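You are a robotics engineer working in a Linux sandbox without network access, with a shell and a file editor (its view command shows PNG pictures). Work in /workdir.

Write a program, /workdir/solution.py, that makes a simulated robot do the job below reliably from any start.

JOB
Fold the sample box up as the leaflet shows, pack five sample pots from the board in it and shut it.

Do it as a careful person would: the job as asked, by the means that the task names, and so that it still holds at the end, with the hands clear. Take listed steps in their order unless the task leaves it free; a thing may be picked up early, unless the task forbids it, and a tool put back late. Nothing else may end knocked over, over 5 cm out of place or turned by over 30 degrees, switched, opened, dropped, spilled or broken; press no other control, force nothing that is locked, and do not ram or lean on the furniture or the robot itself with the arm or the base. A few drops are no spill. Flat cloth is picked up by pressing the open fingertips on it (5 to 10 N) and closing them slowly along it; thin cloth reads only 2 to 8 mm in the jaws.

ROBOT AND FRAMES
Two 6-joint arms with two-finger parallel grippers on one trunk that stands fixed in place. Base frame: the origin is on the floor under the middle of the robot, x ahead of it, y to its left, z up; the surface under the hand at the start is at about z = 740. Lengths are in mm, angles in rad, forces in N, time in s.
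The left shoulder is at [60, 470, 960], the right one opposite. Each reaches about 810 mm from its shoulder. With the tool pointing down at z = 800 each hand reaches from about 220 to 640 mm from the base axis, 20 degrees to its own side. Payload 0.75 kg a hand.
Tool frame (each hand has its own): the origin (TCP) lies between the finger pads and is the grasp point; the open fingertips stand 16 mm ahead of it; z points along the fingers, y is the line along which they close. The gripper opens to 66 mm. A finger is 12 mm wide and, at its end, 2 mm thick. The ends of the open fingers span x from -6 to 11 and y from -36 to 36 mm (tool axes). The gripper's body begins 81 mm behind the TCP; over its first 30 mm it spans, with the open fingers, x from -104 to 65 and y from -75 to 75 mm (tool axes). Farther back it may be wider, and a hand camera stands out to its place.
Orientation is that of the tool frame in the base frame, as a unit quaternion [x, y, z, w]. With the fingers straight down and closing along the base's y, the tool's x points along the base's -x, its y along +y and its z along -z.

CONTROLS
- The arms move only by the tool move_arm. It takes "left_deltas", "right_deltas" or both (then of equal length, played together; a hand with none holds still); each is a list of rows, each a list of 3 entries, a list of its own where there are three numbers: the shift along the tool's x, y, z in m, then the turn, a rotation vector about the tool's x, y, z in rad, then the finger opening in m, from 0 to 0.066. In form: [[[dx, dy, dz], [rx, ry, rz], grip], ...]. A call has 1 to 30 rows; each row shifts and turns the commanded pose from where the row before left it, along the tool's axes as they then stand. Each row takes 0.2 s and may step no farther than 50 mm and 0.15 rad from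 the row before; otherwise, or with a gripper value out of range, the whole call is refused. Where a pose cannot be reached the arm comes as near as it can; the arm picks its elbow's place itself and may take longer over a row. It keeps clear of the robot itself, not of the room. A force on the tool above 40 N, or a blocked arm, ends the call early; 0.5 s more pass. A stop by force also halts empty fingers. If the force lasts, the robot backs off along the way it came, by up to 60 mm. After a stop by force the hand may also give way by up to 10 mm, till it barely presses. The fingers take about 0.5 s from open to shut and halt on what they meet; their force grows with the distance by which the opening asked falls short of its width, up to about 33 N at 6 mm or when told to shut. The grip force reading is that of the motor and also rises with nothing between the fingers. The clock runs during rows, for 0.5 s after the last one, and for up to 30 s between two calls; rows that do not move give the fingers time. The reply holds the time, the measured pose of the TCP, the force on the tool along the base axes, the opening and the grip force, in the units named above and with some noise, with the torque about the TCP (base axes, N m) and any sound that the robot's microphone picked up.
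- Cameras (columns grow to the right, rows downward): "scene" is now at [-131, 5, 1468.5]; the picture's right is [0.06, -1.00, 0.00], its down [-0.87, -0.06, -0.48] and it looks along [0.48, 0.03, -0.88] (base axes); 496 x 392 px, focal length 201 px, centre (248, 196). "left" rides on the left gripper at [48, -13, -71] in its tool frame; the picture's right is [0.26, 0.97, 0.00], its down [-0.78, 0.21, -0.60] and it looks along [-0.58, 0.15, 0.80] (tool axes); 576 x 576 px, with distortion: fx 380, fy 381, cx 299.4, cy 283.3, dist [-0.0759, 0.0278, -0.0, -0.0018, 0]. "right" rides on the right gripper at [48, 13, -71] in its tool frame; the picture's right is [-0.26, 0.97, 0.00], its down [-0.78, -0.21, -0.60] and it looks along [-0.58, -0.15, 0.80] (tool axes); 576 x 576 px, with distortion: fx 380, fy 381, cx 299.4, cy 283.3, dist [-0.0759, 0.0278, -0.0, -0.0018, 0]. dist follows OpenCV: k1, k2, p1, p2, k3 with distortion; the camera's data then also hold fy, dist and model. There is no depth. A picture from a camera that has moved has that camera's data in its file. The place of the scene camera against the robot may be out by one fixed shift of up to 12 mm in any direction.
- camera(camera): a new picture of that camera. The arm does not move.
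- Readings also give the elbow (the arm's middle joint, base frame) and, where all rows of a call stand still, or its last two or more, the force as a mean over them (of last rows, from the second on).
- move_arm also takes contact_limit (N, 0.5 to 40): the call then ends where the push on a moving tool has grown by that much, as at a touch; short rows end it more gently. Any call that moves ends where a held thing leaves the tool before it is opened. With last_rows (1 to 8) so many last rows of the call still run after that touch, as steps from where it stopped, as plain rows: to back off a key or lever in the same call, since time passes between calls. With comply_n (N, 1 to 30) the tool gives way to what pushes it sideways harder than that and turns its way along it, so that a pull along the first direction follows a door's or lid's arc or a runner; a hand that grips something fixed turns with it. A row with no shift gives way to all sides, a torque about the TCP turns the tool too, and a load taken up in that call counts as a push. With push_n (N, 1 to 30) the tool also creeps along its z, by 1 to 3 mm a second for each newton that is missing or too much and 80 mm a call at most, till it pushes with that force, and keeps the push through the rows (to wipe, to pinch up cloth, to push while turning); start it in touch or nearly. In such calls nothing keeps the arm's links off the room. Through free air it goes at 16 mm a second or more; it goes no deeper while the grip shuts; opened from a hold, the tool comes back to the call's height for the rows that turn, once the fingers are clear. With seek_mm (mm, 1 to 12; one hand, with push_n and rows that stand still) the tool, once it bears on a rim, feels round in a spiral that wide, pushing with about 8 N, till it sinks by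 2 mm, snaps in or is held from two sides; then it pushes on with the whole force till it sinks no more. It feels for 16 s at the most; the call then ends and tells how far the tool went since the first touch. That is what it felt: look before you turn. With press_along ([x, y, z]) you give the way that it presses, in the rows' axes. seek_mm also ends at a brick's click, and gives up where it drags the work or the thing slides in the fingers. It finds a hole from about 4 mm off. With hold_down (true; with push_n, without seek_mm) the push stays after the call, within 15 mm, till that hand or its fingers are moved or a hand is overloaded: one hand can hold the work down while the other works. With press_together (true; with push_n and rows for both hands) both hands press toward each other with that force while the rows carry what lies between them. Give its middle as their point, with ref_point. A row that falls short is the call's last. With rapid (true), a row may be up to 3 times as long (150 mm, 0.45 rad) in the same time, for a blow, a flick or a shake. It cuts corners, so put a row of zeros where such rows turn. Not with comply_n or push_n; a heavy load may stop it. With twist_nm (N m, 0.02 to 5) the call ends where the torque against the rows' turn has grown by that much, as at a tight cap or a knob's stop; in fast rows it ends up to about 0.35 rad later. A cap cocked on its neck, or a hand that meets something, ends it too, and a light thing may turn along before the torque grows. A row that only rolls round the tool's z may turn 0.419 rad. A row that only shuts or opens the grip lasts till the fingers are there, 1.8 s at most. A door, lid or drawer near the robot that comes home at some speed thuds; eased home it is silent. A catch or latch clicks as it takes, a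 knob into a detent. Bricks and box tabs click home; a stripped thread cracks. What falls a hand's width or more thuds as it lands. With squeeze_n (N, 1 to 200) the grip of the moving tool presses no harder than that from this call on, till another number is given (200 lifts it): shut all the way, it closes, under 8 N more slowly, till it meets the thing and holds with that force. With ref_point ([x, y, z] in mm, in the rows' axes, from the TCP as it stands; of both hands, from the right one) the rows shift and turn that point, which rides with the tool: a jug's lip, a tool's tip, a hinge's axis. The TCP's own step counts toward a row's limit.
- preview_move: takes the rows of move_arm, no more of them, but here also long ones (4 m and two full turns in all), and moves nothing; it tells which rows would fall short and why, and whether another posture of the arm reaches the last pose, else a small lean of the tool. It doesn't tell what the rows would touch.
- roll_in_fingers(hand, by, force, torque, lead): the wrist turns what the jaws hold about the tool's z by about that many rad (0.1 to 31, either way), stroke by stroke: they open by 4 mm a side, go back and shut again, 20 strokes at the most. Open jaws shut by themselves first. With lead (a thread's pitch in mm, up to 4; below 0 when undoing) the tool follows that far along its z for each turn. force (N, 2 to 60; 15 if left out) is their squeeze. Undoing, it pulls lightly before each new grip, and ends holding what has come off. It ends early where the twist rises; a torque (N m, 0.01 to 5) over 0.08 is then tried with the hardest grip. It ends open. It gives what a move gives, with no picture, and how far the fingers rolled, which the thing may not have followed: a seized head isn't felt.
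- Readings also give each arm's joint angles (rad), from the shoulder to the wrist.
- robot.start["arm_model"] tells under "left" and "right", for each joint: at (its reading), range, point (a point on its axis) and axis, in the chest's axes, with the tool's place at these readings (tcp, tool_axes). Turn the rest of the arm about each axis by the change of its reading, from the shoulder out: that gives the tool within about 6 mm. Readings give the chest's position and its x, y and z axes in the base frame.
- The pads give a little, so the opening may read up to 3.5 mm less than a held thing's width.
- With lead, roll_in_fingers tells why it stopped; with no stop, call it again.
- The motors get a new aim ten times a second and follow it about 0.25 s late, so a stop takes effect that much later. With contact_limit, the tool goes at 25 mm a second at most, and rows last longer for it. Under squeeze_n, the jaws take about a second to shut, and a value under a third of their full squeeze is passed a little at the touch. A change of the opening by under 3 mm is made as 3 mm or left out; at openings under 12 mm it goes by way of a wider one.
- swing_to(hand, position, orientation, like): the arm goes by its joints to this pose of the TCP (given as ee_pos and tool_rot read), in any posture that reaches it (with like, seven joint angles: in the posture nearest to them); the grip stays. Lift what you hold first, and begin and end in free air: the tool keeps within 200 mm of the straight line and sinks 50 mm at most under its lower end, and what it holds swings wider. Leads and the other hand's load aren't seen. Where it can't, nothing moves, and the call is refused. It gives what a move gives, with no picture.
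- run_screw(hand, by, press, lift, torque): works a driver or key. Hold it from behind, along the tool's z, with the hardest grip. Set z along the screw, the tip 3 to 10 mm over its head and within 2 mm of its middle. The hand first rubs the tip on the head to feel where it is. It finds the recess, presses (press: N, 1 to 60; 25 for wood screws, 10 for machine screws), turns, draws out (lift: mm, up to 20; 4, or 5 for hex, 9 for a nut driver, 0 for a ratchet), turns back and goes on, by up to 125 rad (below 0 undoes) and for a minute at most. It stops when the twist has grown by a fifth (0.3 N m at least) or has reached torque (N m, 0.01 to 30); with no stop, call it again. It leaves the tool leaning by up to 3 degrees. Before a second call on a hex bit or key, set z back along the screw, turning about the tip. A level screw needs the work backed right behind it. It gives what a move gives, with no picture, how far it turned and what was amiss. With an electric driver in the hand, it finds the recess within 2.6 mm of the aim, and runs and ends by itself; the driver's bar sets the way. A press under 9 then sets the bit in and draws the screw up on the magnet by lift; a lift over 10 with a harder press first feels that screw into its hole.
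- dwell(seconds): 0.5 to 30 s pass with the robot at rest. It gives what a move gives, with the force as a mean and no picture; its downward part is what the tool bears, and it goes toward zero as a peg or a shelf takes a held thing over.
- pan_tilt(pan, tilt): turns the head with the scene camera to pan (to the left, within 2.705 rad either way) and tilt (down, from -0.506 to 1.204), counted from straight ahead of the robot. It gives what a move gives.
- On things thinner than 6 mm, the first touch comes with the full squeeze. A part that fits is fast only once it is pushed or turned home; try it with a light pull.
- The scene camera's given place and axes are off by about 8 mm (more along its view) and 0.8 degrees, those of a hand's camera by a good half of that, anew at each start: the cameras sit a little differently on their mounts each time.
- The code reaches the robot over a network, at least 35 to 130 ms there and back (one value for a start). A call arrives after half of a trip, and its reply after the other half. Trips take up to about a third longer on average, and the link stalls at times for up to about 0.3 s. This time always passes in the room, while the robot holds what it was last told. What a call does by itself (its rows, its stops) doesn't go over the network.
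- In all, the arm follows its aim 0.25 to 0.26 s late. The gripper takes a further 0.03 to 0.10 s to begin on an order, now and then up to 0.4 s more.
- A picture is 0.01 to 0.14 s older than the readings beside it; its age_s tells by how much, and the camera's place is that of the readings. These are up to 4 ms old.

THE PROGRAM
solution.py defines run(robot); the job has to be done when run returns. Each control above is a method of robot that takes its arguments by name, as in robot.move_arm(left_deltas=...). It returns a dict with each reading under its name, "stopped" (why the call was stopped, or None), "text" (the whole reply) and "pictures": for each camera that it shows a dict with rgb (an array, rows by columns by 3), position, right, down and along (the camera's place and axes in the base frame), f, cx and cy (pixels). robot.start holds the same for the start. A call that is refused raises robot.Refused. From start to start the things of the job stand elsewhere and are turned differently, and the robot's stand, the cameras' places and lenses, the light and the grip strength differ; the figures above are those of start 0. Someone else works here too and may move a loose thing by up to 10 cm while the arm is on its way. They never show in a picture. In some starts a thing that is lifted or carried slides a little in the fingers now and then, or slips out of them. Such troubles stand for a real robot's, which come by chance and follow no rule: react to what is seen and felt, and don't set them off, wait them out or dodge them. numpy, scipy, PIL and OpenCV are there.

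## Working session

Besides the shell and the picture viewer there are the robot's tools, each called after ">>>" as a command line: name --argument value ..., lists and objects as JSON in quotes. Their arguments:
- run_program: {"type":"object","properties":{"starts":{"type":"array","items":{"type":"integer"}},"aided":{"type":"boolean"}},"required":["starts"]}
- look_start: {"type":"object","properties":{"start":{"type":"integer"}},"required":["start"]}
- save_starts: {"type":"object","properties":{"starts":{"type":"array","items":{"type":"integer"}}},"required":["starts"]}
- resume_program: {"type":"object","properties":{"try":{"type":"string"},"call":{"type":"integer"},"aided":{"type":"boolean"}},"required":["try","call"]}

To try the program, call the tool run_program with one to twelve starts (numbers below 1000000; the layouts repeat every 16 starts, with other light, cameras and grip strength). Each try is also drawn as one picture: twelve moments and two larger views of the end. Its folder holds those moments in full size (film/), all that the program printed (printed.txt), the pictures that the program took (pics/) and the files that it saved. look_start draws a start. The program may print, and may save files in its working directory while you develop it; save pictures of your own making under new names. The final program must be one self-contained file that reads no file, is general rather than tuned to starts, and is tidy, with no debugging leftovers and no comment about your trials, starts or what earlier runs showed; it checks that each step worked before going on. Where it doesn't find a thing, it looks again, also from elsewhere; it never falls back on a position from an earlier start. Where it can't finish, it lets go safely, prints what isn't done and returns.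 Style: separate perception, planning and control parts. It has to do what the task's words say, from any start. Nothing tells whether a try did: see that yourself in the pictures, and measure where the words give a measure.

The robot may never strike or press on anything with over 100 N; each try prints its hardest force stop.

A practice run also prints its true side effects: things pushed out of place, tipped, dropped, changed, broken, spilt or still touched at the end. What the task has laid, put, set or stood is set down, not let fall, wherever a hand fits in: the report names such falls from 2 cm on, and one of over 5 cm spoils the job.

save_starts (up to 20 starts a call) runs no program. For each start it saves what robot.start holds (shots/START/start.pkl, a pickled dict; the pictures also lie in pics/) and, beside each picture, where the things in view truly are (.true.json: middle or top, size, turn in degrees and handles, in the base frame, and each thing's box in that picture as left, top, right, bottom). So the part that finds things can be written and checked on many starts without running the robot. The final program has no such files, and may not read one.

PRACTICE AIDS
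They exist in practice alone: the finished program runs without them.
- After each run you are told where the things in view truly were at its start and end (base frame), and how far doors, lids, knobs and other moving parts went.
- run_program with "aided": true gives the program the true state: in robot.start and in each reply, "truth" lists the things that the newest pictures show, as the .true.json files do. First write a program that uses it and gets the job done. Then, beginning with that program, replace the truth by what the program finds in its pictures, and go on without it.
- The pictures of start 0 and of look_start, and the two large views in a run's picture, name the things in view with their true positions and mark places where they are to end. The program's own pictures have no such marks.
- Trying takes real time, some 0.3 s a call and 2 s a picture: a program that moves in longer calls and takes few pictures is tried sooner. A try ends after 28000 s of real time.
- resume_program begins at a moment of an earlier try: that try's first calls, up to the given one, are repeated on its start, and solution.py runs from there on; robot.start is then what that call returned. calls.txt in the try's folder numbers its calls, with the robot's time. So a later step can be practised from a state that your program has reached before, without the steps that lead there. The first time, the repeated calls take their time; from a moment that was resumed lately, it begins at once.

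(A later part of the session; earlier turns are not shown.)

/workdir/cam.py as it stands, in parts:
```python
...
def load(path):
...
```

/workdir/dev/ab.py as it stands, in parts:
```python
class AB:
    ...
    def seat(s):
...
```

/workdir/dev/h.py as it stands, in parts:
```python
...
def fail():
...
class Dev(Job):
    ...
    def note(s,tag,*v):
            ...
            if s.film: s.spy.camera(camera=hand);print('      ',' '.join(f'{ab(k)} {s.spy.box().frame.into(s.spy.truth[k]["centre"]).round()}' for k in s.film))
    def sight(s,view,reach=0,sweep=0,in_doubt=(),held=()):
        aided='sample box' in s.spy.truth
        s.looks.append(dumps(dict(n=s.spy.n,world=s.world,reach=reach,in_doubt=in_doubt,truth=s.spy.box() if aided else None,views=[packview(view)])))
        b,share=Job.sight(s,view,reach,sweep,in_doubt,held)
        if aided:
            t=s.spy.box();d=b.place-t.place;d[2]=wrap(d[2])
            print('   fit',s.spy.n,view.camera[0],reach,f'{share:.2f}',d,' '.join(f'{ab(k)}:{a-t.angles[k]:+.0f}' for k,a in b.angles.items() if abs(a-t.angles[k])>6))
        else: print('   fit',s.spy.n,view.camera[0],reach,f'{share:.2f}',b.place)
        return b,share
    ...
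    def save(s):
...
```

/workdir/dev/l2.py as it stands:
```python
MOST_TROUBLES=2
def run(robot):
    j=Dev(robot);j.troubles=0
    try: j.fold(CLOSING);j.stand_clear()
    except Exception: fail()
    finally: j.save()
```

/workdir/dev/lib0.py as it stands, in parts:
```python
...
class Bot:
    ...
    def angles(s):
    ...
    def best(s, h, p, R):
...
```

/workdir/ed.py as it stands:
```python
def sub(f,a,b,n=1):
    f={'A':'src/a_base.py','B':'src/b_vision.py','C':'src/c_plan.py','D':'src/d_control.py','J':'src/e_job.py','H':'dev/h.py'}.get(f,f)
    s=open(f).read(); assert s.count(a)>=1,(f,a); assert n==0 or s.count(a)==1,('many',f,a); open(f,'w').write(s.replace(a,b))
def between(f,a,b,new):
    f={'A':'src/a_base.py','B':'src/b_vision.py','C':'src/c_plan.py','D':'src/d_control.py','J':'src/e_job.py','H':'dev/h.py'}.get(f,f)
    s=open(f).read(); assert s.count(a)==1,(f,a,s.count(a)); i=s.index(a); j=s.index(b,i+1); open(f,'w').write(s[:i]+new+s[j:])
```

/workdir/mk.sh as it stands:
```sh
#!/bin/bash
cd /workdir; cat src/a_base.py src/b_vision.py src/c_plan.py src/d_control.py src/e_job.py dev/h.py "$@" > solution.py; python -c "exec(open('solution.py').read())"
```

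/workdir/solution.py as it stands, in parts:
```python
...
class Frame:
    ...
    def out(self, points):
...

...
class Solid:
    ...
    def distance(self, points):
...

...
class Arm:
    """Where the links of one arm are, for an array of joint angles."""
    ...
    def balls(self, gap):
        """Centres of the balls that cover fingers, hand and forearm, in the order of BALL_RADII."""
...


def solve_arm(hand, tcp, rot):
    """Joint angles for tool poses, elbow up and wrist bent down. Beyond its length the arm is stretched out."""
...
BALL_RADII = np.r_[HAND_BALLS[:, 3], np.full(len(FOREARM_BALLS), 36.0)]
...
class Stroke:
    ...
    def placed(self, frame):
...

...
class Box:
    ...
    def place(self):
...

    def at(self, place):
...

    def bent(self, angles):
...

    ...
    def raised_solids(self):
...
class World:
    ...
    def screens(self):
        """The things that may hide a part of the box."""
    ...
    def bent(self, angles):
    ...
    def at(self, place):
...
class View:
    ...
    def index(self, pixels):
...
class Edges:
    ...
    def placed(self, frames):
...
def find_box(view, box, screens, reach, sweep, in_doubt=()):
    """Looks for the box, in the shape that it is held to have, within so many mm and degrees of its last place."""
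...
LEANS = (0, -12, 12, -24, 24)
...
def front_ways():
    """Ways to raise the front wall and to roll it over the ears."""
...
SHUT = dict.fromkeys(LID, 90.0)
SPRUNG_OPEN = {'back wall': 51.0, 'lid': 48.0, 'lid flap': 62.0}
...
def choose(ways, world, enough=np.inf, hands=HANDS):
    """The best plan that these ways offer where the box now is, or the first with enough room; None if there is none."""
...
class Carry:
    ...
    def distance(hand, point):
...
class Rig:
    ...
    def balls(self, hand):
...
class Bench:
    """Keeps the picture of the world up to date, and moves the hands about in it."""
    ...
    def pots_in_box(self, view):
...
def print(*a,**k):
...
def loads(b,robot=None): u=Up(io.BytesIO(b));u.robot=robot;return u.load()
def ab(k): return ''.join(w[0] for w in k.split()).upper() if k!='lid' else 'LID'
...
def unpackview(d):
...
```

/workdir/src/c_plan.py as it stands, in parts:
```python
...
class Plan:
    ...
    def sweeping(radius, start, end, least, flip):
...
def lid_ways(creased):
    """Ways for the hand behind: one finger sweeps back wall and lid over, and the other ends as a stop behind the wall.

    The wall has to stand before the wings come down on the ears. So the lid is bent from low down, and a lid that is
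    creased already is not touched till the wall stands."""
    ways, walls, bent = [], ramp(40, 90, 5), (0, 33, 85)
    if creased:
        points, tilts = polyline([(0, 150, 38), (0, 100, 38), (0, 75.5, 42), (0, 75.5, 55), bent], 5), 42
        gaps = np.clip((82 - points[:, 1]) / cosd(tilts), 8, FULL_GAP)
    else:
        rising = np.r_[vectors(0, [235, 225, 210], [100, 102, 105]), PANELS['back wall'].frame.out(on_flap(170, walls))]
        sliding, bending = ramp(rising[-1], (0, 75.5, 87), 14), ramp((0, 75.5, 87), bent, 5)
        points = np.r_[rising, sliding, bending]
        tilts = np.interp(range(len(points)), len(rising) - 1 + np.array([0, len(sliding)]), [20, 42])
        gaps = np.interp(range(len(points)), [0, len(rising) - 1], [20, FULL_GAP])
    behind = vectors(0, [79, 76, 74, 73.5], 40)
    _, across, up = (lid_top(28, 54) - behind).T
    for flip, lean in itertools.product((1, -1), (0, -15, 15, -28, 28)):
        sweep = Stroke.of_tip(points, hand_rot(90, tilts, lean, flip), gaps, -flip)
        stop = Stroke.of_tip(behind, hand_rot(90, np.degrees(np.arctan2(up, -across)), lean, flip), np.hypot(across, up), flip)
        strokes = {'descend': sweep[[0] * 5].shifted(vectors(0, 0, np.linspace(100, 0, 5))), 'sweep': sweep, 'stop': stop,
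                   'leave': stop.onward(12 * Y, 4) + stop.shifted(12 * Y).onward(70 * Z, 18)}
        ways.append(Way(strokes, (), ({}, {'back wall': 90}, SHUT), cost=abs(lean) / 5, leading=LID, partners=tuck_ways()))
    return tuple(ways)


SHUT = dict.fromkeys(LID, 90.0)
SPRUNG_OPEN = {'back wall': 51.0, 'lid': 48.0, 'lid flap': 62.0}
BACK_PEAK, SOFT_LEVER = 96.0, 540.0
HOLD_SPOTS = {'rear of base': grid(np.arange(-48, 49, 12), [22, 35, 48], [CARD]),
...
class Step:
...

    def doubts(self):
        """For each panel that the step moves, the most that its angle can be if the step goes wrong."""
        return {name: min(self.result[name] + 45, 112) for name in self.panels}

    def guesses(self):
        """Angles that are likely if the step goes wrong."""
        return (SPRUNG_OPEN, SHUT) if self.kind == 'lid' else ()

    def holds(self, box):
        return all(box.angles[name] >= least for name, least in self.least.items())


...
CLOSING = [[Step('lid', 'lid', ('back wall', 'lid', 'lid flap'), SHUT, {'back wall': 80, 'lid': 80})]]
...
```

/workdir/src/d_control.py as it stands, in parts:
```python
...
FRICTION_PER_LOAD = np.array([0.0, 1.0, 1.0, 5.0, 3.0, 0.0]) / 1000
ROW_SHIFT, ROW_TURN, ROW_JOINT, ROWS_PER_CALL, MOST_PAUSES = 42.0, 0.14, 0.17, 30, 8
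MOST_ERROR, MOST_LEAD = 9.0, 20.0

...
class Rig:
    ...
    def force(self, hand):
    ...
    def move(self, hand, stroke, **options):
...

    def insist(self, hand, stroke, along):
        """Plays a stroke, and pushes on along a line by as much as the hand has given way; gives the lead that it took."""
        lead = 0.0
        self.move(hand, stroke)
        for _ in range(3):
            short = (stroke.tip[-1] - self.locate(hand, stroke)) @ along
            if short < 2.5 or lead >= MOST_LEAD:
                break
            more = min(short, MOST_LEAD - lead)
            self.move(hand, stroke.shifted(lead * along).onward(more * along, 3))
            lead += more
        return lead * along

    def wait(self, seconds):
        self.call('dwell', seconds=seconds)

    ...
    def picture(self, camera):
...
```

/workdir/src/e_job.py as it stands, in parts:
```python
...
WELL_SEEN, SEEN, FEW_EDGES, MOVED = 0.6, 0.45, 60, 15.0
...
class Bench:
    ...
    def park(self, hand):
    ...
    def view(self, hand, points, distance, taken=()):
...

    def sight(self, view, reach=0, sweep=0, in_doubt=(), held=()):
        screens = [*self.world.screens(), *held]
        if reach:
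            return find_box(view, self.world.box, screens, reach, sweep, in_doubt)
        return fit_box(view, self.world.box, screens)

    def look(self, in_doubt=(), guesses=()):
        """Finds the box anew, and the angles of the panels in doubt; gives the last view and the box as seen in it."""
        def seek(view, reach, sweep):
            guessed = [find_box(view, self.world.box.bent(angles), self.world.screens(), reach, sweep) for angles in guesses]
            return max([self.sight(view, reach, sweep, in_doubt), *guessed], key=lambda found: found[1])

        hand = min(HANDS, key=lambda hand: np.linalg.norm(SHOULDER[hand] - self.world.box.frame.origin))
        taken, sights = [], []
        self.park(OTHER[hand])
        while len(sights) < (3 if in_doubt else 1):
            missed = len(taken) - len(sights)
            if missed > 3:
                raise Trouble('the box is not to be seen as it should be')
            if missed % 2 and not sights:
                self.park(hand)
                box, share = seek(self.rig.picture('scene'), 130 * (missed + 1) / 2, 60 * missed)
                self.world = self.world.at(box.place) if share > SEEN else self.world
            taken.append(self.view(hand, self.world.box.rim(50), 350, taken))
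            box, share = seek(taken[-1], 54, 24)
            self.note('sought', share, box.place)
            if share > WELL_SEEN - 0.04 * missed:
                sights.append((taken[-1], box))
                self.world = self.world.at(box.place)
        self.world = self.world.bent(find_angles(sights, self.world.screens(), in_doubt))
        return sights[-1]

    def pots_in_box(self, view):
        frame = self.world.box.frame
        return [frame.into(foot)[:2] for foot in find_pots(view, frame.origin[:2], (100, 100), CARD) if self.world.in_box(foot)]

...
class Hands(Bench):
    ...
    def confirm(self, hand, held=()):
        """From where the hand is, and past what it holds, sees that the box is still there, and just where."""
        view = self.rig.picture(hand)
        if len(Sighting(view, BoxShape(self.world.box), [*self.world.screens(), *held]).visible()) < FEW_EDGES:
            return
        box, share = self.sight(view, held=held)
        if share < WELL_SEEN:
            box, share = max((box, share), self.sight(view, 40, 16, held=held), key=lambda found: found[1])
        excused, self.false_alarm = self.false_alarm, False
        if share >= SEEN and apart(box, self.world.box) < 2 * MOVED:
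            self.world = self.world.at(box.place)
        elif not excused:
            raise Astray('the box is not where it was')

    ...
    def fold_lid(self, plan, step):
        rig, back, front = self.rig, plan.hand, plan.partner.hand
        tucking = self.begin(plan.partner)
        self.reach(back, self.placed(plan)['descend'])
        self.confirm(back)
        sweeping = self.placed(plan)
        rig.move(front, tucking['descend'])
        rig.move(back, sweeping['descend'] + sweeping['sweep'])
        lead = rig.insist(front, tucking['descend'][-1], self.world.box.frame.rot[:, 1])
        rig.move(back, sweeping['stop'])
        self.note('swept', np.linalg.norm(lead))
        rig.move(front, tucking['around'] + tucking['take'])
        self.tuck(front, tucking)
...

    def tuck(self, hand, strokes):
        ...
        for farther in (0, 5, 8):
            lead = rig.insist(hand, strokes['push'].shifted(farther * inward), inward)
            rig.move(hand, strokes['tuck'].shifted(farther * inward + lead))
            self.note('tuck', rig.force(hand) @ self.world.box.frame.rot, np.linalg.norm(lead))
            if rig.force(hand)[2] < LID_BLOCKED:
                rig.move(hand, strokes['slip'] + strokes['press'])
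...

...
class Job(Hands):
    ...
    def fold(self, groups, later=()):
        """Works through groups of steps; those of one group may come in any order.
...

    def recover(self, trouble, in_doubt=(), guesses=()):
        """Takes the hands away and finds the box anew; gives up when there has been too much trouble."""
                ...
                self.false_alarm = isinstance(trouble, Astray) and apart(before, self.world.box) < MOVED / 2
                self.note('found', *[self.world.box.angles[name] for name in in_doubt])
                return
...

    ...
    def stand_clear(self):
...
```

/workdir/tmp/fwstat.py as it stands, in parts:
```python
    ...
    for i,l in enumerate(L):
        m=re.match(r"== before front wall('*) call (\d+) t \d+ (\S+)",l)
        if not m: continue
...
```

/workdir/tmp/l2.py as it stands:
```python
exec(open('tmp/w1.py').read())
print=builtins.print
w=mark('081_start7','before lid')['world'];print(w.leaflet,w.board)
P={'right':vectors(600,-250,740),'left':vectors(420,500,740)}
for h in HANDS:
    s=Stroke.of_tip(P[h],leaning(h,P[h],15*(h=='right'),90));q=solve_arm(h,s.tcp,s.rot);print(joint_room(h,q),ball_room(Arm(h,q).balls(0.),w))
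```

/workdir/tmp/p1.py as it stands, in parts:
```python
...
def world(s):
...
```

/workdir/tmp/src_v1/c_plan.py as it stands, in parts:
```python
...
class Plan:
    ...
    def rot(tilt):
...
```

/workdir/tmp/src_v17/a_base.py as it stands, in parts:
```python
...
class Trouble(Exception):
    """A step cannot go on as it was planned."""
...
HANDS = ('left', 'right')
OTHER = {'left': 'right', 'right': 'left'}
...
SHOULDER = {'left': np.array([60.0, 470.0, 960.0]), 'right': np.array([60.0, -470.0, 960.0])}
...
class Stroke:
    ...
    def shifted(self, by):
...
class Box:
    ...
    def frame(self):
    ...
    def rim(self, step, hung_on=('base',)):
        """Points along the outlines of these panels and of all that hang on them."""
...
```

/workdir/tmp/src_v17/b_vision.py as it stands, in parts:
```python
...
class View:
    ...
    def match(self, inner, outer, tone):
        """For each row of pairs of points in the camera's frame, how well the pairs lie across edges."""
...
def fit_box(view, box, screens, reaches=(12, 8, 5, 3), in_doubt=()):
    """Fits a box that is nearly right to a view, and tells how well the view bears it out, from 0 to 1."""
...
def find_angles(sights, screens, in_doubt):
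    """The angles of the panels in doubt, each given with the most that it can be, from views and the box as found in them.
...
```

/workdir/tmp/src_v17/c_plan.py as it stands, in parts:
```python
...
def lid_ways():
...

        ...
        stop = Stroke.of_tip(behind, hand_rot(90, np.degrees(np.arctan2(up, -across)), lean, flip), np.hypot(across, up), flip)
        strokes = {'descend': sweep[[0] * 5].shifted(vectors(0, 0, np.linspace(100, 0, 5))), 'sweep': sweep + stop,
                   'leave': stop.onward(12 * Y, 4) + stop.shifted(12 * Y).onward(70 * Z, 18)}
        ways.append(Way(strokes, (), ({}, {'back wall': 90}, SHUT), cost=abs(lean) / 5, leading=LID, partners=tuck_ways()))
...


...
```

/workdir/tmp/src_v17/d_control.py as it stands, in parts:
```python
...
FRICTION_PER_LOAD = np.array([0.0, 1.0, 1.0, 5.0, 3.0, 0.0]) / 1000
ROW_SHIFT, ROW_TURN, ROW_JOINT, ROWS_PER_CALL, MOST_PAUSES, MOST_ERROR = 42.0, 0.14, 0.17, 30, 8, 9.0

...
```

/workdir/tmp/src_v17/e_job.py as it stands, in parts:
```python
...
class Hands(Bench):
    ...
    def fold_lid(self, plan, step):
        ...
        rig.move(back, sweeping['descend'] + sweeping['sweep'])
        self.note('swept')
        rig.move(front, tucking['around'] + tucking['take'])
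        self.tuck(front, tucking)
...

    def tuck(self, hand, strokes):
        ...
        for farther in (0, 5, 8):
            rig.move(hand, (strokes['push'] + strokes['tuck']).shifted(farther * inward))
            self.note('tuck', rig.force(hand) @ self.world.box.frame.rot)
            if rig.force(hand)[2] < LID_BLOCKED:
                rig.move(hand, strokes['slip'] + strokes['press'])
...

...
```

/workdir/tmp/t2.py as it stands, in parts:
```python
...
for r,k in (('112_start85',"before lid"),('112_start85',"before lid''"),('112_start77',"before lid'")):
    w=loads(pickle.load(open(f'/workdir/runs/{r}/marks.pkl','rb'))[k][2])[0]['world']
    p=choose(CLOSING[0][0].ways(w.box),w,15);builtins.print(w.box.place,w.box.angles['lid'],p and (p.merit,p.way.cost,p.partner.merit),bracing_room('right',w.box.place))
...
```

```bash
cd /workdir; cut -c1-200 runs/114_start85/out.txt | head -50
```

```text
/workdir/runs/113_start85/marks.pkl
resume before lid' 1417.7 1417.7
  plan lid left -2 3.0
== before lid'' call 625 t 1418 424,111,32 RS:89 RFE:90 RBE:85 FW:90 WT:83 IW:96 BW:41 RLW:90 LF:54 LS:89 LFE:90 LBE:85 LLW:99
   fit 629 r 0 0.70 [ 0.7 -3.4  0.1] IW:-6 LID:+7 RLW:+8 LF:+12
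   fit 633 l 0 0.59 [-1.5 -1.3 -0.1] IW:-9 LID:+7 RLW:+10 LF:+13
   fit 633 l 40 0.36 [27.8 18.5  0.2] IW:-8 LID:+7 RLW:+10 LF:+12
   swept 20.0 | 439,101,34 RBE:90 BW:90 LID:50 LF:57 LBE:90
   tuck [ 3.1 -2.6  5.8] 20.0 | 433,117,34 BW:87 LID:86 LF:49
   press [-2.9 -1.3  9. ] | 433,117,34 BW:90 LID:84 LF:46
   fit 655 l 54 0.76 [ 7.  -9.3  0.6] WT:+8 IW:-6 BW:+27 LID:+38 LF:+31 LLW:-9
   sought 0.8 [440.  105.7  33.6] | 433,115,33 RBE:88 BW:64 LID:50 LF:59 LBE:86
   seen 91.2 0.0 90.0 | 433,115,33 
   TROUBLE the lid may not have stayed | 433,115,33 
   fit 660 l 54 0.74 [ 0.9 -2.4  0.7] IW:-9 BW:+26 LID:+40 LF:+31 LLW:-9
   sought 0.8 [433.  112.   33.6] | 433,115,33 
   fit 664 l 54 0.43 [-24.7   9.6   4.5] IW:-10 BW:+38 LID:+40 LF:+31 LLW:-9
   sought 0.6 [432.9 115.9  33.6] | 433,115,33 BW:52
   fit 667 l 54 0.61 [0.8 0.3 0.9] WT:+10 BW:+38 LID:+40 LF:+31 LLW:-9
   sought 0.8 [434.1 115.6  33.5] | 433,115,33 
   found 100.0 4.3 0.0 | 433,115,33 
  plan lid left -2 3.0
== before lid''' call 667 t 1516 433,115,33 
   fit 673 r 0 0.62 [-2.  -5.7  1.2] IW:-6 BW:+51 LID:-45 LF:-59 LLW:-9
   fit 677 l 0 0.35 [  1.4 -15.1   1.1] WT:+7 IW:-6 BW:+48 LID:-45 LF:-59 LLW:-9
   fit 677 l 40 0.58 [-23.   -0.6  -0.2] WT:+7 IW:-6 BW:+48 LID:-45 LF:-59 LLW:-9
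   swept 14.1 | 433,115,36 BW:83 LID:65 LBE:89
   tuck [-1.2 -2.2  9.6] 12.4 | 427,124,37 RBE:89 BW:86 LID:79 LF:75
   tuck [-2.1 -2.8 13.5] 13.6 | 426,124,38 LID:77 LF:85
   STOP 696 move_arm stopped in row 5 (right hand): the held thing left the tool; the commanded pose is now the
   tuck [-1.5 -3.1 12. ] 14.8 | 420,120,39 LF:91
   STOP 703 move_arm stopped in row 6 (right hand): the held thing left the tool; the commanded pose is now the
   TROUBLE the flap does not go in behind the front wall | 428,95,39 BW:84 LID:69 LF:71
   fit 713 l 54 0.66 [-2.4  2.4 -0.3] WT:+9 BW:+47 LID:-45 LF:-67 LFE:+10 LLW:-8
   sought 0.7 [427.1  83.7  39.2] | 428,95,39 RBE:86 BW:53 LID:50 LF:67 LBE:86
   fit 716 l 54 0.59 [-7.9  6.7  0.5] WT:+6 IW:-6 BW:+47 LID:-45 LF:-67 LLW:-8
   sought 0.7 [427.8  92.3  39.2] | 428,95,39 
   fit 719 l 54 0.42 [-6.  24.7 -0.6] WT:+8 BW:+48 LID:-45 LF:-67 LLW:-8
   sought 0.7 [426.9  96.2  39.2] | 428,95,39 
   found 92.0 30.4 21.0 | 428,95,39 
  plan lid left -5 5.6
== before lid'''' call 719 t 1652 428,95,39 
   fit 724 r 0 0.59 [ 0.4 -4.7  0.1] FW:+14 WT:+10 BW:+38 LID:-22 LF:-46 LLW:-8
   fit 724 r 40 0.57 [ 0.8 -3.9  0.2] IW:-6 BW:+38 LID:-19 LF:-46 LLW:-8
   fit 728 l 0 0.37 [  2.5 -14.8   0.9] WT:+7 IW:-6 BW:+34 LID:-22 LF:-46 LLW:-8
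   fit 728 l 40 0.33 [-26.2  29.7   1.1] WT:+7 IW:-6 BW:+38 LID:-21 LF:-46 LLW:-8
   TROUBLE the box is not where it was | 428,95,39 
   fit 736 l 54 0.54 [-11.2   6.4   0.7] WT:+7 IW:-7 BW:+39 LID:-18 LF:-46 LLW:-8
   sought 0.5 [416.8 101.4  39.7] | 428,95,39 
   fit 739 s 130.0 0.65 [-21.   19.9   4.3] WT:+7 IW:-6 BW:+34 LID:-19 LF:-46 LLW:-9
```

```bash
cd /workdir && sed -n 7,30p runs/114_start85/log.txt; cut -c1-200 runs/114_start85/out.txt | sed -n '50,$p' | grep -v "fit \|sought"; cat > tmp/t3.py <<'E'
import pickle,builtins,time
exec(open('/workdir/solution.py').read())
GU=[{'back wall':41.,'lid':2.,'lid flap':62.},{'back wall':51.,'lid':24.,'lid flap':62.},SPRUNG_OPEN,SHUT]
for r in sys.argv[1:]:
    for b in pickle.load(open(f'/workdir/runs/{r}/looks.pkl','rb')):
        d=loads(b);t=d['truth']
        if d['reach']!=54 or t.angles['lid']<20: continue
        v=unpackview(d['views'][0]);w=d['world'];out=[]
        for g in GU:
            v.nudge[:]=0
            box,sh=find_box(v,w.box.at(t.place+[6,-6,2]).bent(g),w.screens(),54,24)
            out.append(f"{sh:.2f}({np.linalg.norm(box.place[:2]-t.place[:2]):.0f})")
        builtins.print(r,d['n'],[round(t.angles[k]) for k in ('back wall','lid','lid flap')],*out,'pots',len(Bench.pots_in_box(type('B',(),{'world':w.at(t.place)}),v)),flush=True)
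E
timeout 560 python tmp/t3.py 114_start85 112_start77 112_start88 110_start49 110_start53
```

```text
632 dwell  0
633 camera  0
634 move_arm r [483.3  21.2 783.4] F[-4. -5.  3.] g34.6 7
635 move_arm l [368.9 203.4 813.6] F[-4.  2.  2.] g66.0 30
636 move_arm l [390.4 176.8 811.4] F[-5.  6.  3.] g65.5 8
637 move_arm r [496.8  10.8 783.4] F[-0. -4.  2.] g34.1 1
638 move_arm r [500.   14.3 782.8] F[ -2. -10.   3.] g34.1 6
639 move_arm r [500.3  14.5 782.8] F[-2. -9.  4.] g33.8 2
640 move_arm l [395.4 168.8 807.6] F[-2.  3.  2.] g61.2 5
641 move_arm r [463.   52.6 859.9] F[ 1. -0.  2.] g34.3 28
642 move_arm r [460.2  65.3 843.1] F[-5. -7.  1.] g34.6 9
643 move_arm r [461.3  66.7 841.8] F[-4. -9.  3.] g34.8 3
644 move_arm r [462.2  68.7 842.3] F[ -4. -10.   2.] g34.8 3
645 move_arm r [462.4  69.6 842.4] F[ -3. -11.   2.] g35.0 2
646 move_arm r [464.8  68.5 832.1] F[ 4. -1.  6.] g34.8 5
647 move_arm r [466.7  47.  815.7] F[-2. -3.  9.] g34.6 12
648 dwell  0
649 move_arm r [467.3  45.1 885.3] F[ 1.  1. -2.] g34.6 8
650 move_arm l [388.  173.6 879.1] F[ 1. -1. -3.] g58.6 7
651 dwell  0
652 move_arm r [ 260.9 -464.3 1040.1] F[ 2. -0.  1.] g34.6 28
653 move_arm l [ 396.4   77.2 1027.4] F[ 1. -1. -3.] g66.0 20
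654 dwell  0
655 camera  0
   found | 428,95,39 
  plan lid left -5 5.6
== before lid''''' call 745 t 1742 428,95,39 
   swept 16.3 | 427,97,42 RBE:89 BW:84 LID:67
   tuck [-2.2 -2.   8.3] 10.9 | 423,104,42 BW:86 LID:79 LF:75
   tuck [-0.4 -1.8 12.5] 13.4 | 419,102,43 LF:80
   STOP 774 move_arm stopped in row 3 (right hand): the held thing left the tool; the commanded pose is now the
   tuck [-0.4 -3.6 13.7] 15.6 | 419,104,44 LID:77 LF:87 LLW:98
   TROUBLE the flap does not go in behind the front wall | 427,82,43 LID:71 LF:68
   found 52.0 47.8 81.0 | 427,82,43 
  plan lid left -2 3.0
== before lid'''''' call 795 t 1852 427,82,43 
   swept 14.9 | 428,80,45 RBE:90 BW:90 LID:63
   tuck [ 3.  -3.   3.7] 20.0 | 431,80,46 BW:86 LID:80 LF:103
   press [-8.2  1.5 14.8] | 432,77,45 LID:86 LF:92
   tuck [0.1 1.  3.7] 3.3 | 432,77,45 LID:90 LF:89
   press [-1.2 -0.1  3. ] | 432,77,45 LID:92
   seen 90.5 87.0 89.9 | 432,77,45 
== lid call 831 t 1974 432,77,45 
114_start85 655 [64, 50, 59] 0.52(10) 0.49(10) 0.75(4) 0.73(4) pots 5
114_start85 660 [64, 50, 59] 0.43(4) 0.58(2) 0.78(2) 0.70(9) pots 5
114_start85 664 [52, 50, 59] 0.41(32) 0.51(1) 0.61(1) 0.47(27) pots 0
114_start85 667 [52, 50, 59] 0.60(1) 0.64(1) 0.74(2) 0.66(3) pots 5
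114_start85 713 [53, 50, 67] 0.57(2) 0.57(2) 0.75(7) 0.73(11) pots 5
114_start85 716 [53, 50, 67] 0.62(3) 0.58(3) 0.72(3) 0.52(8) pots 5
114_start85 719 [52, 50, 67] 0.46(39) 0.44(8) 0.65(1) 0.54(29) pots 0
114_start85 736 [52, 50, 67] 0.54(12) 0.62(2) 0.75(3) 0.65(8) pots 5
114_start85 742 [52, 50, 67] 0.45(3) 0.48(2) 0.70(2) 0.38(26) pots 0
114_start85 745 [52, 50, 67] 0.65(1) 0.63(1) 0.74(2) 0.49(30) pots 5
114_start85 788 [55, 50, 67] 0.52(8) 0.52(8) 0.76(4) 0.78(10) pots 5
114_start85 792 [52, 50, 67] 0.48(2) 0.48(4) 0.68(2) 0.51(18) pots 2
114_start85 795 [52, 50, 67] 0.58(1) 0.59(1) 0.71(1) 0.64(3) pots 5
114_start85 831 [88, 92, 87] 0.31(4) 0.41(8) 0.46(8) 0.80(3) pots 0
112_start77 742 [52, 49, 57] 0.33(32) 0.33(23) 0.63(7) 0.46(33) pots 3
112_start77 748 [52, 49, 57] 0.66(5) 0.62(6) 0.80(6) 0.69(10) pots 5
112_start77 753 [52, 49, 57] 0.65(5) 0.64(5) 0.82(5) 0.70(11) pots 5
112_start77 757 [52, 49, 57] 0.40(35) 0.37(33) 0.63(4) 0.50(31) pots 3
112_start77 760 [52, 49, 57] 0.56(5) 0.41(7) 0.70(4) 0.43(9) pots 5
112_start77 763 [52, 49, 57] 0.69(6) 0.68(6) 0.79(6) 0.65(8) pots 6
112_start77 778 [51, 49, 57] 0.62(5) 0.63(5) 0.82(5) 0.70(12) pots 5
112_start77 807 [49, 49, 80] 0.52(9) 0.51(9) 0.79(6) 0.46(19) pots 3
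112_start77 813 [49, 49, 80] 0.48(30) 0.55(10) 0.84(5) 0.38(31) pots 0
112_start77 816 [49, 49, 80] 0.52(7) 0.51(8) 0.74(6) 0.64(10) pots 5
112_start77 819 [49, 49, 80] 0.60(5) 0.55(5) 0.75(5) 0.69(3) pots 5
112_start77 835 [49, 48, 80] 0.46(9) 0.60(6) 0.77(5) 0.52(8) pots 5
112_start77 862 [87, 90, 89] 0.43(9) 0.44(16) 0.55(32) 0.84(5) pots 0
112_start88 622 [87, 93, 87] 0.56(5) 0.55(6) 0.44(28) 0.88(6) pots 0
112_start88 626 [87, 93, 87] 0.55(6) 0.58(8) 0.50(12) 0.91(3) pots 0
112_start88 629 [87, 93, 87] 0.43(10) 0.45(10) 0.53(17) 0.77(3) pots 0
112_start88 632 [87, 93, 87] 0.38(4) 0.38(4) 0.46(54) 0.78(6) pots 0
112_start88 635 [87, 93, 87] 0.53(7) 0.59(25) 0.72(11) 0.90(4) pots 0
112_start88 660 [87, 93, 87] 0.48(16) 0.49(13) 0.41(14) 0.81(6) pots 0
110_start49 683 [89, 92, 88] 0.44(5) 0.46(6) 0.43(2) 0.78(5) pots 0
110_start53 654 [89, 92, 88] 0.60(16) 0.59(7) 0.61(10) 0.91(3) pots 0
```

```bash
cd /workdir && cat > tmp/e.py <<'E'
from ed import *
between('D','    def insist(self','    def wait(self','')
sub('D','MOST_PAUSES = 42.0, 0.14, 0.17, 30, 8\nMOST_ERROR, MOST_LEAD = 9.0, 20.0','MOST_PAUSES, MOST_ERROR = 42.0, 0.14, 0.17, 30, 8, 9.0')
sub('J','''        lead = rig.insist(front, tucking['descend'][-1], self.world.box.frame.rot[:, 1])
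        rig.move(back, sweeping['stop'])
        self.note('swept', np.linalg.norm(lead))
''','''        self.note('swept')
''')
sub('C',"""'sweep': sweep, 'stop': stop,
""","""'sweep': sweep + stop,
""")
sub('J','''            lead = rig.insist(hand, strokes['push'].shifted(farther * inward), inward)
            rig.move(hand, strokes['tuck'].shifted(farther * inward + lead))
            self.note('tuck', rig.force(hand) @ self.world.box.frame.rot, np.linalg.norm(lead))
''','''            rig.move(hand, (strokes['push'] + strokes['tuck']).shifted(farther * inward))
            self.note('tuck', rig.force(hand) @ self.world.box.frame.rot)
''')
between('J','    def look(self, in_doubt','    def pots_in_box','''    def look(self, in_doubt=(), guesses=({},)):
        """Finds the box anew, and the angles of the panels in doubt, or else which guess at its angles is the best.

        Gives the last view and the box as seen in it."""
        def seek(view, reach, sweep):
            found = [self.sight(view, self.world.box.bent(angles), reach, sweep, in_doubt) for angles in guesses]
            return *max(found, key=lambda entry: entry[1]), np.array([share for _, share in found])

        hand = min(HANDS, key=lambda hand: np.linalg.norm(SHOULDER[hand] - self.world.box.frame.origin))
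        taken, sights, votes = [], [], 0
        self.park(OTHER[hand])
        while len(sights) < (3 if in_doubt or len(guesses) > 1 else 1):
            missed = len(taken) - len(sights)
            if missed > 3:
                raise Trouble('the box is not to be seen as it should be')
            if missed % 2 and not sights:
                self.park(hand)
                box, share, _ = seek(self.rig.picture('scene'), 130 * (missed + 1) / 2, 60 * missed)
                self.world = self.world.at(box.place) if share > SEEN else self.world
            taken.append(self.view(hand, self.world.box.rim(50), 350, taken))
            box, share, shares = seek(taken[-1], 54, 24)
            if share > WELL_SEEN - 0.04 * missed:
                sights.append((taken[-1], box))
                self.world, votes = self.world.at(box.place), votes + shares
        self.world = self.world.bent({**guesses[np.argmax(votes)], **find_angles(sights, self.world.screens(), in_doubt)})
        return sights[-1]

''')
between('J','    def sight(self','    def look(self','''    def sight(self, view, box, reach=0, sweep=0, in_doubt=(), held=()):
        screens = [*self.world.screens(), *held]
        return find_box(view, box, screens, reach, sweep, in_doubt) if reach else fit_box(view, box, screens)

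''')
sub('J','self.sight(view, held=held)','self.sight(view, self.world.box, held=held)')
sub('J','self.sight(view, 40, 16, held=held)','self.sight(view, self.world.box, 40, 16, held=held)')
sub('J','def recover(self, trouble, in_doubt=(), guesses=()):','def recover(self, trouble, in_doubt=(), guesses=({},)):')
sub('J',"self.note('found', *[self.world.box.angles[name] for name in in_doubt])","self.note('found', *[self.world.box.angles[name] for name in [*in_doubt, *guesses[0]]])")
between('C','    def doubts(self):','    def holds(self','''    def doubts(self):
        """For each panel that has to be looked for if the step goes wrong, the most that its angle can then be."""
        return {name: min(self.result[name] + 45, 112) for name in self.panels if self.kind != 'lid'}

    def guesses(self):
        """The shapes of the box to choose from if the step goes wrong. A lid that is not tucked in springs open."""
        return (*LID_OPEN, SHUT) if self.kind == 'lid' else ({},)

''')
sub('C','''SPRUNG_OPEN = {'back wall': 51.0, 'lid': 48.0, 'lid flap': 62.0}
''','''LID_OPEN = [{'back wall': wall, 'lid': lid, 'lid flap': 62.0} for wall, lid in ((41.0, 2.0), (51.0, 24.0), (51.0, 48.0))]
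''')
sub('H','''    def sight(s,view,reach=0''','''    def sight(s,view,box,reach=0''')
sub('H','Job.sight(s,view,reach','Job.sight(s,view,box,reach')
sub('H','''        s.looks.append(dumps''','''        if view is not getattr(Dev,'lastview',None): Dev.lastview=view;s.looks.append(dumps''')
E
python -c "exec(open('tmp/e.py').read())"; ./mk.sh dev/l2.py; grep -n "SHUT" src/*.py | head -20; grep -n "== " runs/114_start85/out.txt
```

```text
src/c_plan.py:472:        ways.append(Way(strokes, (), ({}, {'back wall': 90}, SHUT), cost=abs(lean) / 5, leading=LID, partners=tuck_ways()))
src/c_plan.py:476:SHUT = dict.fromkeys(LID, 90.0)
src/c_plan.py:799:        return (*LID_OPEN, SHUT) if self.kind == 'lid' else ({},)
src/c_plan.py:816:CLOSING = [[Step('lid', 'lid', ('back wall', 'lid', 'lid flap'), SHUT, {'back wall': 80, 'lid': 80})]]
4:== before lid'' call 625 t 1418 424,111,32 RS:89 RFE:90 RBE:85 FW:90 WT:83 IW:96 BW:41 RLW:90 LF:54 LS:89 LFE:90 LBE:85 LLW:99
23:== before lid''' call 667 t 1516 433,115,33 
42:== before lid'''' call 719 t 1652 428,95,39 
57:== before lid''''' call 745 t 1742 428,95,39 
76:== before lid'''''' call 795 t 1852 427,82,43 
86:== lid call 831 t 1974 432,77,45 
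```

```bash
cd /workdir && cat > dev/l4.py <<'E'
MOST_TROUBLES=4
def run(robot):
    j=Dev(robot);j.troubles=0;j.spent=[]
    try: j.recover(Trouble('test'),(),CLOSING[0][0].guesses());j.fold(CLOSING);j.stand_clear()
    except Exception: fail()
    finally: j.save()
E
./mk.sh dev/l4.py
```

```text
(no output)
```

>>> resume_program --try "114_start85" --call 667 --aided true

```text
start 85: the program ran to its end; ended at 1660 s after 54 calls; force stops 0; side effects: none; picture: runs/115_start85/film.png
truly, at the start (base frame, mm): sample box middle [301.0, 221.0, 741.0], turned 27.0 degrees; sample pot middle [240.0, -67.0, 761.0], turned 65.0 degrees; sample box inside top [300.0, 223.0, 743.0], turned 27.0 degrees; sample pot middle [318.0, -219.0, 761.0], turned -3.0 degrees; sample pot middle [370.0, -144.0, 761.0], turned 14.0 degrees; sample pot middle [331.0, -69.0, 761.0], turned 48.0 degrees; sample pot middle [279.0, -143.0, 761.0], turned 31.0 degrees; sample box front wall middle [345.0, 133.0, 741.0], turned to -0.0 degrees (shut 90.0, open 0.0); sample box wall top middle [358.0, 108.0, 741.0], turned to -0.0 degrees (shut 90.0, open 0.0); sample box inner wall middle [370.0, 84.0, 741.0], turned to -0.0 degrees (shut 90.0, open 0.0); sample box left front ear middle [234.0, 75.0, 741.0], turned to -0.0 degrees (shut 90.0, open 0.0); sample box left side middle [188.0, 164.0, 741.0], turned to 0.0 degrees (shut 90.0, open 0.0); sample box right front ear middle [458.0, 189.0, 741.0], turned to -0.0 degrees (shut 90.0, open 0.0); board middle [315.0, -125.0, 744.0], turned 27.0 degrees; sample box right side middle [413.0, 278.0, 741.0], turned to 0.0 degrees (shut 90.0, open 0.0); sample box back wall middle [256.0, 309.0, 741.0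], turned to -0.0 degrees (shut 90.0, open 0.0)
truly, at the end (base frame, mm): sample box middle [405.0, 100.0, 741.0], turned -19.0 degrees
truly, parts that move: sample box front wall turns from 90 (shut) to 0 (open) degrees: -0 at the start, -0 to 89.5 on the way, 89.4 at the end; sample box wall top turns from 90 (shut) to 0 (open) degrees: -0 at the start, -0 to 82.9 on the way, 82.9 at the end; sample box inner wall turns from 90 (shut) to 0 (open) degrees: -0 at the start, -0 to 96.4 on the way, 96.2 at the end; sample box left front ear turns from 90 (shut) to 0 (open) degrees: -0 at the start, -0 to 89.6 on the way, 89.6 at the end; sample box left side turns from 90 (shut) to 0 (open) degrees: 0 at the start, 0 to 89.4 on the way, 89.4 at the end; sample box right front ear turns from 90 (shut) to 0 (open) degrees: -0 at the start, -0 to -0 on the way, -0 at the end; sample box right side turns from 90 (shut) to 0 (open) degrees: 0 at the start, 0 to 89.3 on the way, 89.3 at the end; sample box back wall turns from 90 (shut) to 0 (open) degrees: -0 at the start, -0 to 90.6 on the way, 87.5 at the end
```

```bash
cd /workdir; cut -c1-160 runs/115_start85/out.txt | grep -v "fit .* 54" | head -50
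```

```text
/workdir/runs/114_start85/marks.pkl
resume before lid''' 1516.5 1516.5
   TROUBLE test | 433,115,33 RS:89 RFE:90 RBE:86 FW:90 WT:83 IW:96 BW:52 LID:50 RLW:90 LF:59 LS:89 LFE:90 LBE:86 LLW:99
   found 51.0 48.0 62.0 | 433,115,33 
   station [405.   98.  -21.3] | 433,115,33 
   fit 688 l 0 0.66 [ 6.7 -2.2  0.6] WT:+7 IW:-6 LLW:-9
   the wall is no 1.9 | 436,118,34 
  plan lid left 17 0.0
== before lid'''' call 695 t 1581 408,106,-20 
   fit 700 r 0 0.66 [-2.3 -3.1 -0.1] IW:-6 LLW:-9
   swept | 406,104,-19 BW:88 LID:64 LBE:89
   tuck [3.1 8.1 0.2] | 408,104,-19 LID:82 LF:94
   press [0.8 0.6 2.8] | 405,100,-19 LID:92 LF:88
   seen 91.1 87.0 89.9 | 405,100,-19 
== lid call 718 t 1652 405,100,-19 
```

```bash
cd /workdir && cat > tmp/rockstat.py <<'E'
import re,glob,sys,numpy as np,collections
rows=[]
for f in sorted(glob.glob('runs/11[02]_start*/out.txt')+glob.glob('runs/108_start*/out.txt')):
    L=open(f).read().split('\n');step=None
    for i,l in enumerate(L):
        m=re.match(r"== before ([a-z ]+?)('*) call",l)
        if m: step=m[1];first=True;plan=L[i-1].split();seat=[]
        t=l.split()
        if t[:1]==['seat']: seat.append(float(t[1]))
        if t[:1]==['rock'] and first and len(t)>5 and t[4]!='|':
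            first=False
            try: rows.append((step.split()[-1],float(t[3]),float(t[1]),float(t[2]),float(t[4]),sum(seat),plan[-3],plan[-1],f.split('/')[1],' '.join(t[7:])))
            except ValueError: pass
for kind in ('wall','side','wing','flap'):
    R=sorted([r for r in rows if r[0]==kind],key=lambda r:r[1])
    if kind=='wall':
        for r in R:
            if r[1]<-300: print(r)
    for lo,hi in ((-900,-450),(-450,-300),(-300,-100),(-100,100),(100,300),(300,900)):
        S=np.array([r[2:6] for r in R if lo<=r[1]<hi])
        if len(S): print(kind,lo,hi,len(S),'lost',int((S[:,1]<-4.8).sum()),'mean wider,dgap,fz,seat',S.mean(0).round(1))
E
python tmp/rockstat.py
```

```text
('wall', -454.0, -1.0, -4.7, 24.7, 0.9, 'left', '4.0', '110_start59', 'WT:18 IW:28')
('wall', -453.0, 1.7, -10.2, 28.6, 1.0, 'left', '6.25', '110_start53', 'LFE:104')
('wall', -450.0, -3.5, -9.3, 26.7, 2.3, 'left', '6.25', '110_start51', 'LFE:102')
('wall', -445.0, -1.0, -4.1, 25.3, 1.1, 'left', '4.0', '112_start77', 'WT:15 IW:33')
('wall', -444.0, -3.5, -4.3, 25.0, 0.6, 'left', '2.25', '108_start45', 'WT:22 IW:22 LFE:104')
('wall', -443.0, -1.1, -10.5, 26.4, 0.8, 'left', '6.25', '110_start49', 'WT:5 LFE:99')
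('wall', -443.0, 0.3, -4.2, 24.6, 0.8, 'left', '2.25', '110_start61', 'WT:30 IW:16')
('wall', -441.0, -0.1, -9.6, 26.4, 0.6, 'left', '6.25', '108_start35', 'WT:4 IW:3 LFE:102')
('wall', -438.0, 0.4, -11.4, 28.3, 0.6, 'left', '6.25', '108_start43', 'WT:8 IW:2 LFE:100')
('wall', -427.0, -3.8, -9.3, 28.0, 1.9, 'left', '6.25', '112_start77', 'LFE:101')
('wall', -405.0, -3.2, -8.7, 27.5, 0.6, 'left', '6.25', '112_start83', 'WT:5 LFE:98')
('wall', -402.0, 1.4, -11.0, 29.0, 0.5, 'left', '6.25', '108_start36', 'WT:6 LFE:103')
('wall', -357.0, -0.1, -3.8, 26.3, 0.5, 'left', '4.0', '112_start69', 'WT:32 IW:14')
wall -900 -450 2 lost 1 mean wider,dgap,fz,seat [ 0.4 -7.4 26.6  1. ]
wall -450 -300 11 lost 7 mean wider,dgap,fz,seat [-1.3 -7.8 26.7  0.9]
wall -300 -100 1 lost 0 mean wider,dgap,fz,seat [-1.5 -4.  27.5  0.4]
wall -100 100 8 lost 1 mean wider,dgap,fz,seat [ 0.8 -4.4 25.5 -0.1]
wall 100 300 11 lost 0 mean wider,dgap,fz,seat [ 0.  -3.9 27.7 -0.1]
side -450 -300 2 lost 0 mean wider,dgap,fz,seat [ 0.4 -3.8 24.4  0.5]
side -300 -100 10 lost 1 mean wider,dgap,fz,seat [-1.6 -4.4 25.   0.2]
side -100 100 15 lost 1 mean wider,dgap,fz,seat [-1.2 -3.7 26.4 -0. ]
side 100 300 24 lost 2 mean wider,dgap,fz,seat [-0.6 -4.1 28.6  0. ]
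side 300 900 14 lost 2 mean wider,dgap,fz,seat [-0.2 -4.6 22.6  0. ]
wing -450 -300 2 lost 0 mean wider,dgap,fz,seat [-1.8 -2.6 23.8  0.5]
wing -300 -100 6 lost 0 mean wider,dgap,fz,seat [-1.3 -2.9 25.8  0.4]
wing -100 100 21 lost 0 mean wider,dgap,fz,seat [-1.5 -3.1 26.   0.3]
wing 100 300 24 lost 4 mean wider,dgap,fz,seat [ 0.3 -3.8 28.9 -0.1]
wing 300 900 12 lost 1 mean wider,dgap,fz,seat [ 0.5 -3.9 24.7  0.2]
flap -450 -300 10 lost 1 mean wider,dgap,fz,seat [-0.9 -3.4 24.   0.9]
flap -300 -100 15 lost 1 mean wider,dgap,fz,seat [-1.5 -3.2 25.4  0.8]
flap -100 100 5 lost 0 mean wider,dgap,fz,seat [-1.4 -3.3 27.1  0.4]
flap 100 300 1 lost 0 mean wider,dgap,fz,seat [ 0.3 -3.3 26.   0.4]
flap 300 900 2 lost 0 mean wider,dgap,fz,seat [ 1.4 -3.7 21.  -0.1]
```

```bash
cd /workdir && cat > tmp/t4.py <<'E'
import pickle,builtins,time
exec(open('/workdir/solution.py').read())
P=list(itertools.product((0,-18,18),(1,-1),LEANS[:3]))
for r,k in (('110_start51',''),('110_start53',''),('110_start49',''),('112_start77',''),('112_start83',''),('108_start36',''),('110_start59',''),('112_start77',"'"),('110_start61',''),('112_start69','')):
    st=loads(pickle.load(open(f'/workdir/runs/{r}/marks.pkl','rb'))['before front wall'+k][2])[0];w=st['world']
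    ways=[x for i,x in enumerate(front_ways()) if not k or x.cost<5]
    p=choose(ways,w,15);i=front_ways().index(p.way)
    s=p.way.strokes['rock 0'].placed(w.box.frame@p.way.frame);q=solve_arm(p.hand,s.tcp,s.rot)
    sol=w.box.raised_solids();b=Arm(p.hand,q).balls(s.gap)
    builtins.print(r,k,P[i],round(p.merit,1),np.round(q[[0,7,-1]],2).tolist(),{ab(n):(sol[n].distance(b)-BALL_RADII).min(-1)[[0,7,11,-1]].round().tolist() for n in ('left side','left front ear','right front ear')})
    alt=[]
    for j,x in enumerate(front_ways()):
        pp=choose([x],w,15)
        if pp: alt.append((P[j],round(pp.merit+x.cost)))
    builtins.print('      ',alt)
E
python tmp/t4.py; grep -A14 "== before front wall call" runs/112_start77/out.txt | cut -c1-150; sed -n 281,303p runs/112_start77/log.txt
```

```text
110_start51  (18, -1, 12) 2.7 [[-0.51, 0.54, 1.93, -0.32, 0.73, -0.98], [-0.53, 0.58, 1.83, -0.22, 0.89, -1.11], [-0.6, 0.93, 1.22, -0.06, 1.67, -1.38]] {'LS': [56.0, 52.0, 48.0, 41.0], 'LFE': [15.0, 8.0, -4.0, -7.0], 'RFE': [54.0, 51.0, 48.0, 43.0]}
       [((0, -1, 12), 6), ((18, -1, 12), 9)]
110_start53  (18, -1, 12) 4.4 [[-0.55, 0.58, 1.85, -0.3, 0.79, -0.91], [-0.57, 0.62, 1.74, -0.2, 0.95, -1.04], [-0.66, 0.98, 1.11, -0.01, 1.73, -1.31]] {'LS': [56.0, 52.0, 48.0, 41.0], 'LFE': [15.0, 8.0, -4.0, -7.0], 'RFE': [54.0, 51.0, 48.0, 43.0]}
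       [((0, -1, 12), 4), ((18, -1, 12), 11)]
110_start49  (18, -1, 12) 4.1 [[-0.55, 0.51, 1.98, -0.34, 0.7, -1.0], [-0.57, 0.56, 1.88, -0.24, 0.86, -1.13], [-0.63, 0.9, 1.29, -0.07, 1.63, -1.4]] {'LS': [56.0, 52.0, 48.0, 41.0], 'LFE': [15.0, 8.0, -4.0, -7.0], 'RFE': [54.0, 51.0, 48.0, 43.0]}
       [((0, -1, 12), 6), ((18, -1, 12), 10)]
112_start77  (18, -1, 12) 0.2 [[-0.49, 0.48, 2.05, -0.35, 0.66, -0.97], [-0.51, 0.52, 1.95, -0.24, 0.82, -1.11], [-0.58, 0.85, 1.39, -0.07, 1.58, -1.39]] {'LS': [56.0, 52.0, 48.0, 41.0], 'LFE': [15.0, 8.0, -4.0, -7.0], 'RFE': [54.0, 51.0, 48.0, 43.0]}
       [((0, -1, 12), 2), ((18, -1, 12), 6)]
112_start83  (18, -1, 12) 0.0 [[-0.5, 0.43, 2.16, -0.38, 0.6, -0.97], [-0.52, 0.47, 2.06, -0.27, 0.76, -1.12], [-0.58, 0.78, 1.53, -0.09, 1.5, -1.41]] {'LS': [56.0, 52.0, 48.0, 41.0], 'LFE': [15.0, 8.0, -4.0, -7.0], 'RFE': [54.0, 51.0, 48.0, 43.0]}
       [((0, -1, 12), 3), ((18, -1, 12), 6)]
108_start36  (18, -1, 12) 11.0 [[-0.57, 0.44, 2.13, -0.36, 0.63, -0.91], [-0.59, 0.48, 2.03, -0.24, 0.79, -1.06], [-0.67, 0.79, 1.51, -0.05, 1.52, -1.37]] {'LS': [56.0, 52.0, 48.0, 41.0], 'LFE': [15.0, 8.0, -4.0, -7.0], 'RFE': [54.0, 51.0, 48.0, 43.0]}
       [((0, -1, 12), 5), ((18, -1, 12), 17)]
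110_start59  (0, -1, 12) 1.3 [[-0.51, 0.58, 1.83, -0.29, 0.8, -0.91], [-0.54, 0.63, 1.72, -0.19, 0.96, -1.03], [-0.63, 0.99, 1.09, -0.0, 1.74, -1.31]] {'LS': [72.0, 67.0, 53.0, 33.0], 'LFE': [21.0, 16.0, 9.0, 6.0], 'RFE': [39.0, 35.0, 30.0, 29.0]}
       [((0, -1, 12), 5)]
112_start77 ' (0, -1, 12) 1.6 [[-0.59, 0.5, 2.02, -0.36, 0.66, -1.08], [-0.6, 0.54, 1.91, -0.26, 0.83, -1.2], [-0.64, 0.88, 1.32, -0.12, 1.61, -1.46]] {'LS': [72.0, 67.0, 53.0, 33.0], 'LFE': [21.0, 16.0, 9.0, 6.0], 'RFE': [39.0, 35.0, 30.0, 29.0]}
       [((0, -1, 12), 6), ((18, -1, 12), 7)]
110_start61  (18, -1, 0) -0.3 [[-0.52, 0.55, 1.89, -0.03, 0.67, -1.1], [-0.55, 0.59, 1.78, 0.04, 0.84, -1.18], [-0.64, 0.95, 1.16, 0.2, 1.65, -1.29]] {'LS': [64.0, 60.0, 56.0, 51.0], 'LFE': [19.0, 12.0, 0.0, -1.0], 'RFE': [46.0, 43.0, 39.0, 28.0]}
       [((0, -1, 12), 3), ((18, -1, 0), 2)]
112_start69  (0, -1, 12) 4.9 [[-0.49, 0.37, 2.28, -0.39, 0.58, -0.79], [-0.52, 0.41, 2.18, -0.25, 0.72, -0.98], [-0.62, 0.7, 1.71, -0.02, 1.41, -1.33]] {'LS': [72.0, 67.0, 53.0, 33.0], 'LFE': [21.0, 16.0, 9.0, 6.0], 'RFE': [39.0, 35.0, 30.0, 29.0]}
       [((0, -1, 12), 9), ((18, -1, 12), 9)]
== before front wall call 280 t 694 448,150,-135 RS:85
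   seat 1.2 | 449,151,-135 
   seat 0.7 | 449,151,-135 
   rock -3.8 -9.3 -427.0 28.0 | 449,151,-135 LFE:101
   rock -2.9 -9.0 -427.0 24.8 | 449,151,-135 
   rock -3.2 -9.3 -427.0 25.7 | 449,150,-135 
   stood | 449,150,-135 LFE:83
   the inner wall 0.0 | 449,150,-135 
   TROUBLE the inner wall is not between the fingers | 449,150,-135 
   fit 322 l 54 0.91 [-2.3 -4.1 -0.8] 
   fit 326 l 54 0.92 [-3.3 -3.8 -0.6] 
   fit 329 l 54 0.93 [-2.9 -4.1 -0.4] 
   found 0.0 4.0 | 450,146,-135 
   station [ 447.1  126.9 -135.4] | 450,146,-135 
   fit 336 l 0 0.83 [-2.5 -3.7 -0.6] 
281 move_arm l [348.  275.7 831.5] F[ 3. -2. -2.] g66.0 17
282 swing_to  0
283 move_arm r [436.5 102.  834.6] F[-5. -7.  1.] g0.0 30
284 move_arm r [437.3 103.  835.4] F[-5. -7.  1.] g0.0 1
285 swing_to  0
286 dwell  0
287 camera  0
288 move_arm r [438.1  98.  773.3] F[-4. -7.  2.] g0.0 3
289 move_arm r [440.3 100.6 765.2] F[-2. -3.  5.] g0.0 4
290 move_arm r [440.4 100.7 764.7] F[-0.  2. 19.] g0.0 3
291 move_arm l [353.  271.4 762.6] F[-3.  3.  2.] g66.0 7
292 move_arm l [356.3 270.4 758.3] F[-2.  4. 17.] g66.0 4
293 move_arm l [356.1 270.7 758.3] F[ 3. -1. 15.] g65.7 2
294 move_arm l [357.5 271.2 756.9] F[-2.  1. 15.] g66.0 3
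295 move_arm l [352.  272.7 756.9] F[-2.  2. 14.] g66.0 4
296 move_arm l [352.1 272.8 756.9] F[-1.  1. 21.] g66.0 2
297 move_arm l [353.9 272.7 758.2] F[-4.  4. 17.] g65.4 3
298 move_arm l [357.4 269.6 756.9] F[-5.  6. 22.] g55.5 6
299 move_arm l [370.1 255.  776.2] F[-13.   7.  28.] g45.9 18
300 dwell  0
301 move_arm l [355.  269.3 759.7] F[ 5. -4.  4.] g62.9 11
302 move_arm l [356.1 267.6 757.2] F[-3.  3. 10.] g56.4 6
303 move_arm l [369.7 253.4 775.3] F[-11.   6.  26.] g47.4 18
```

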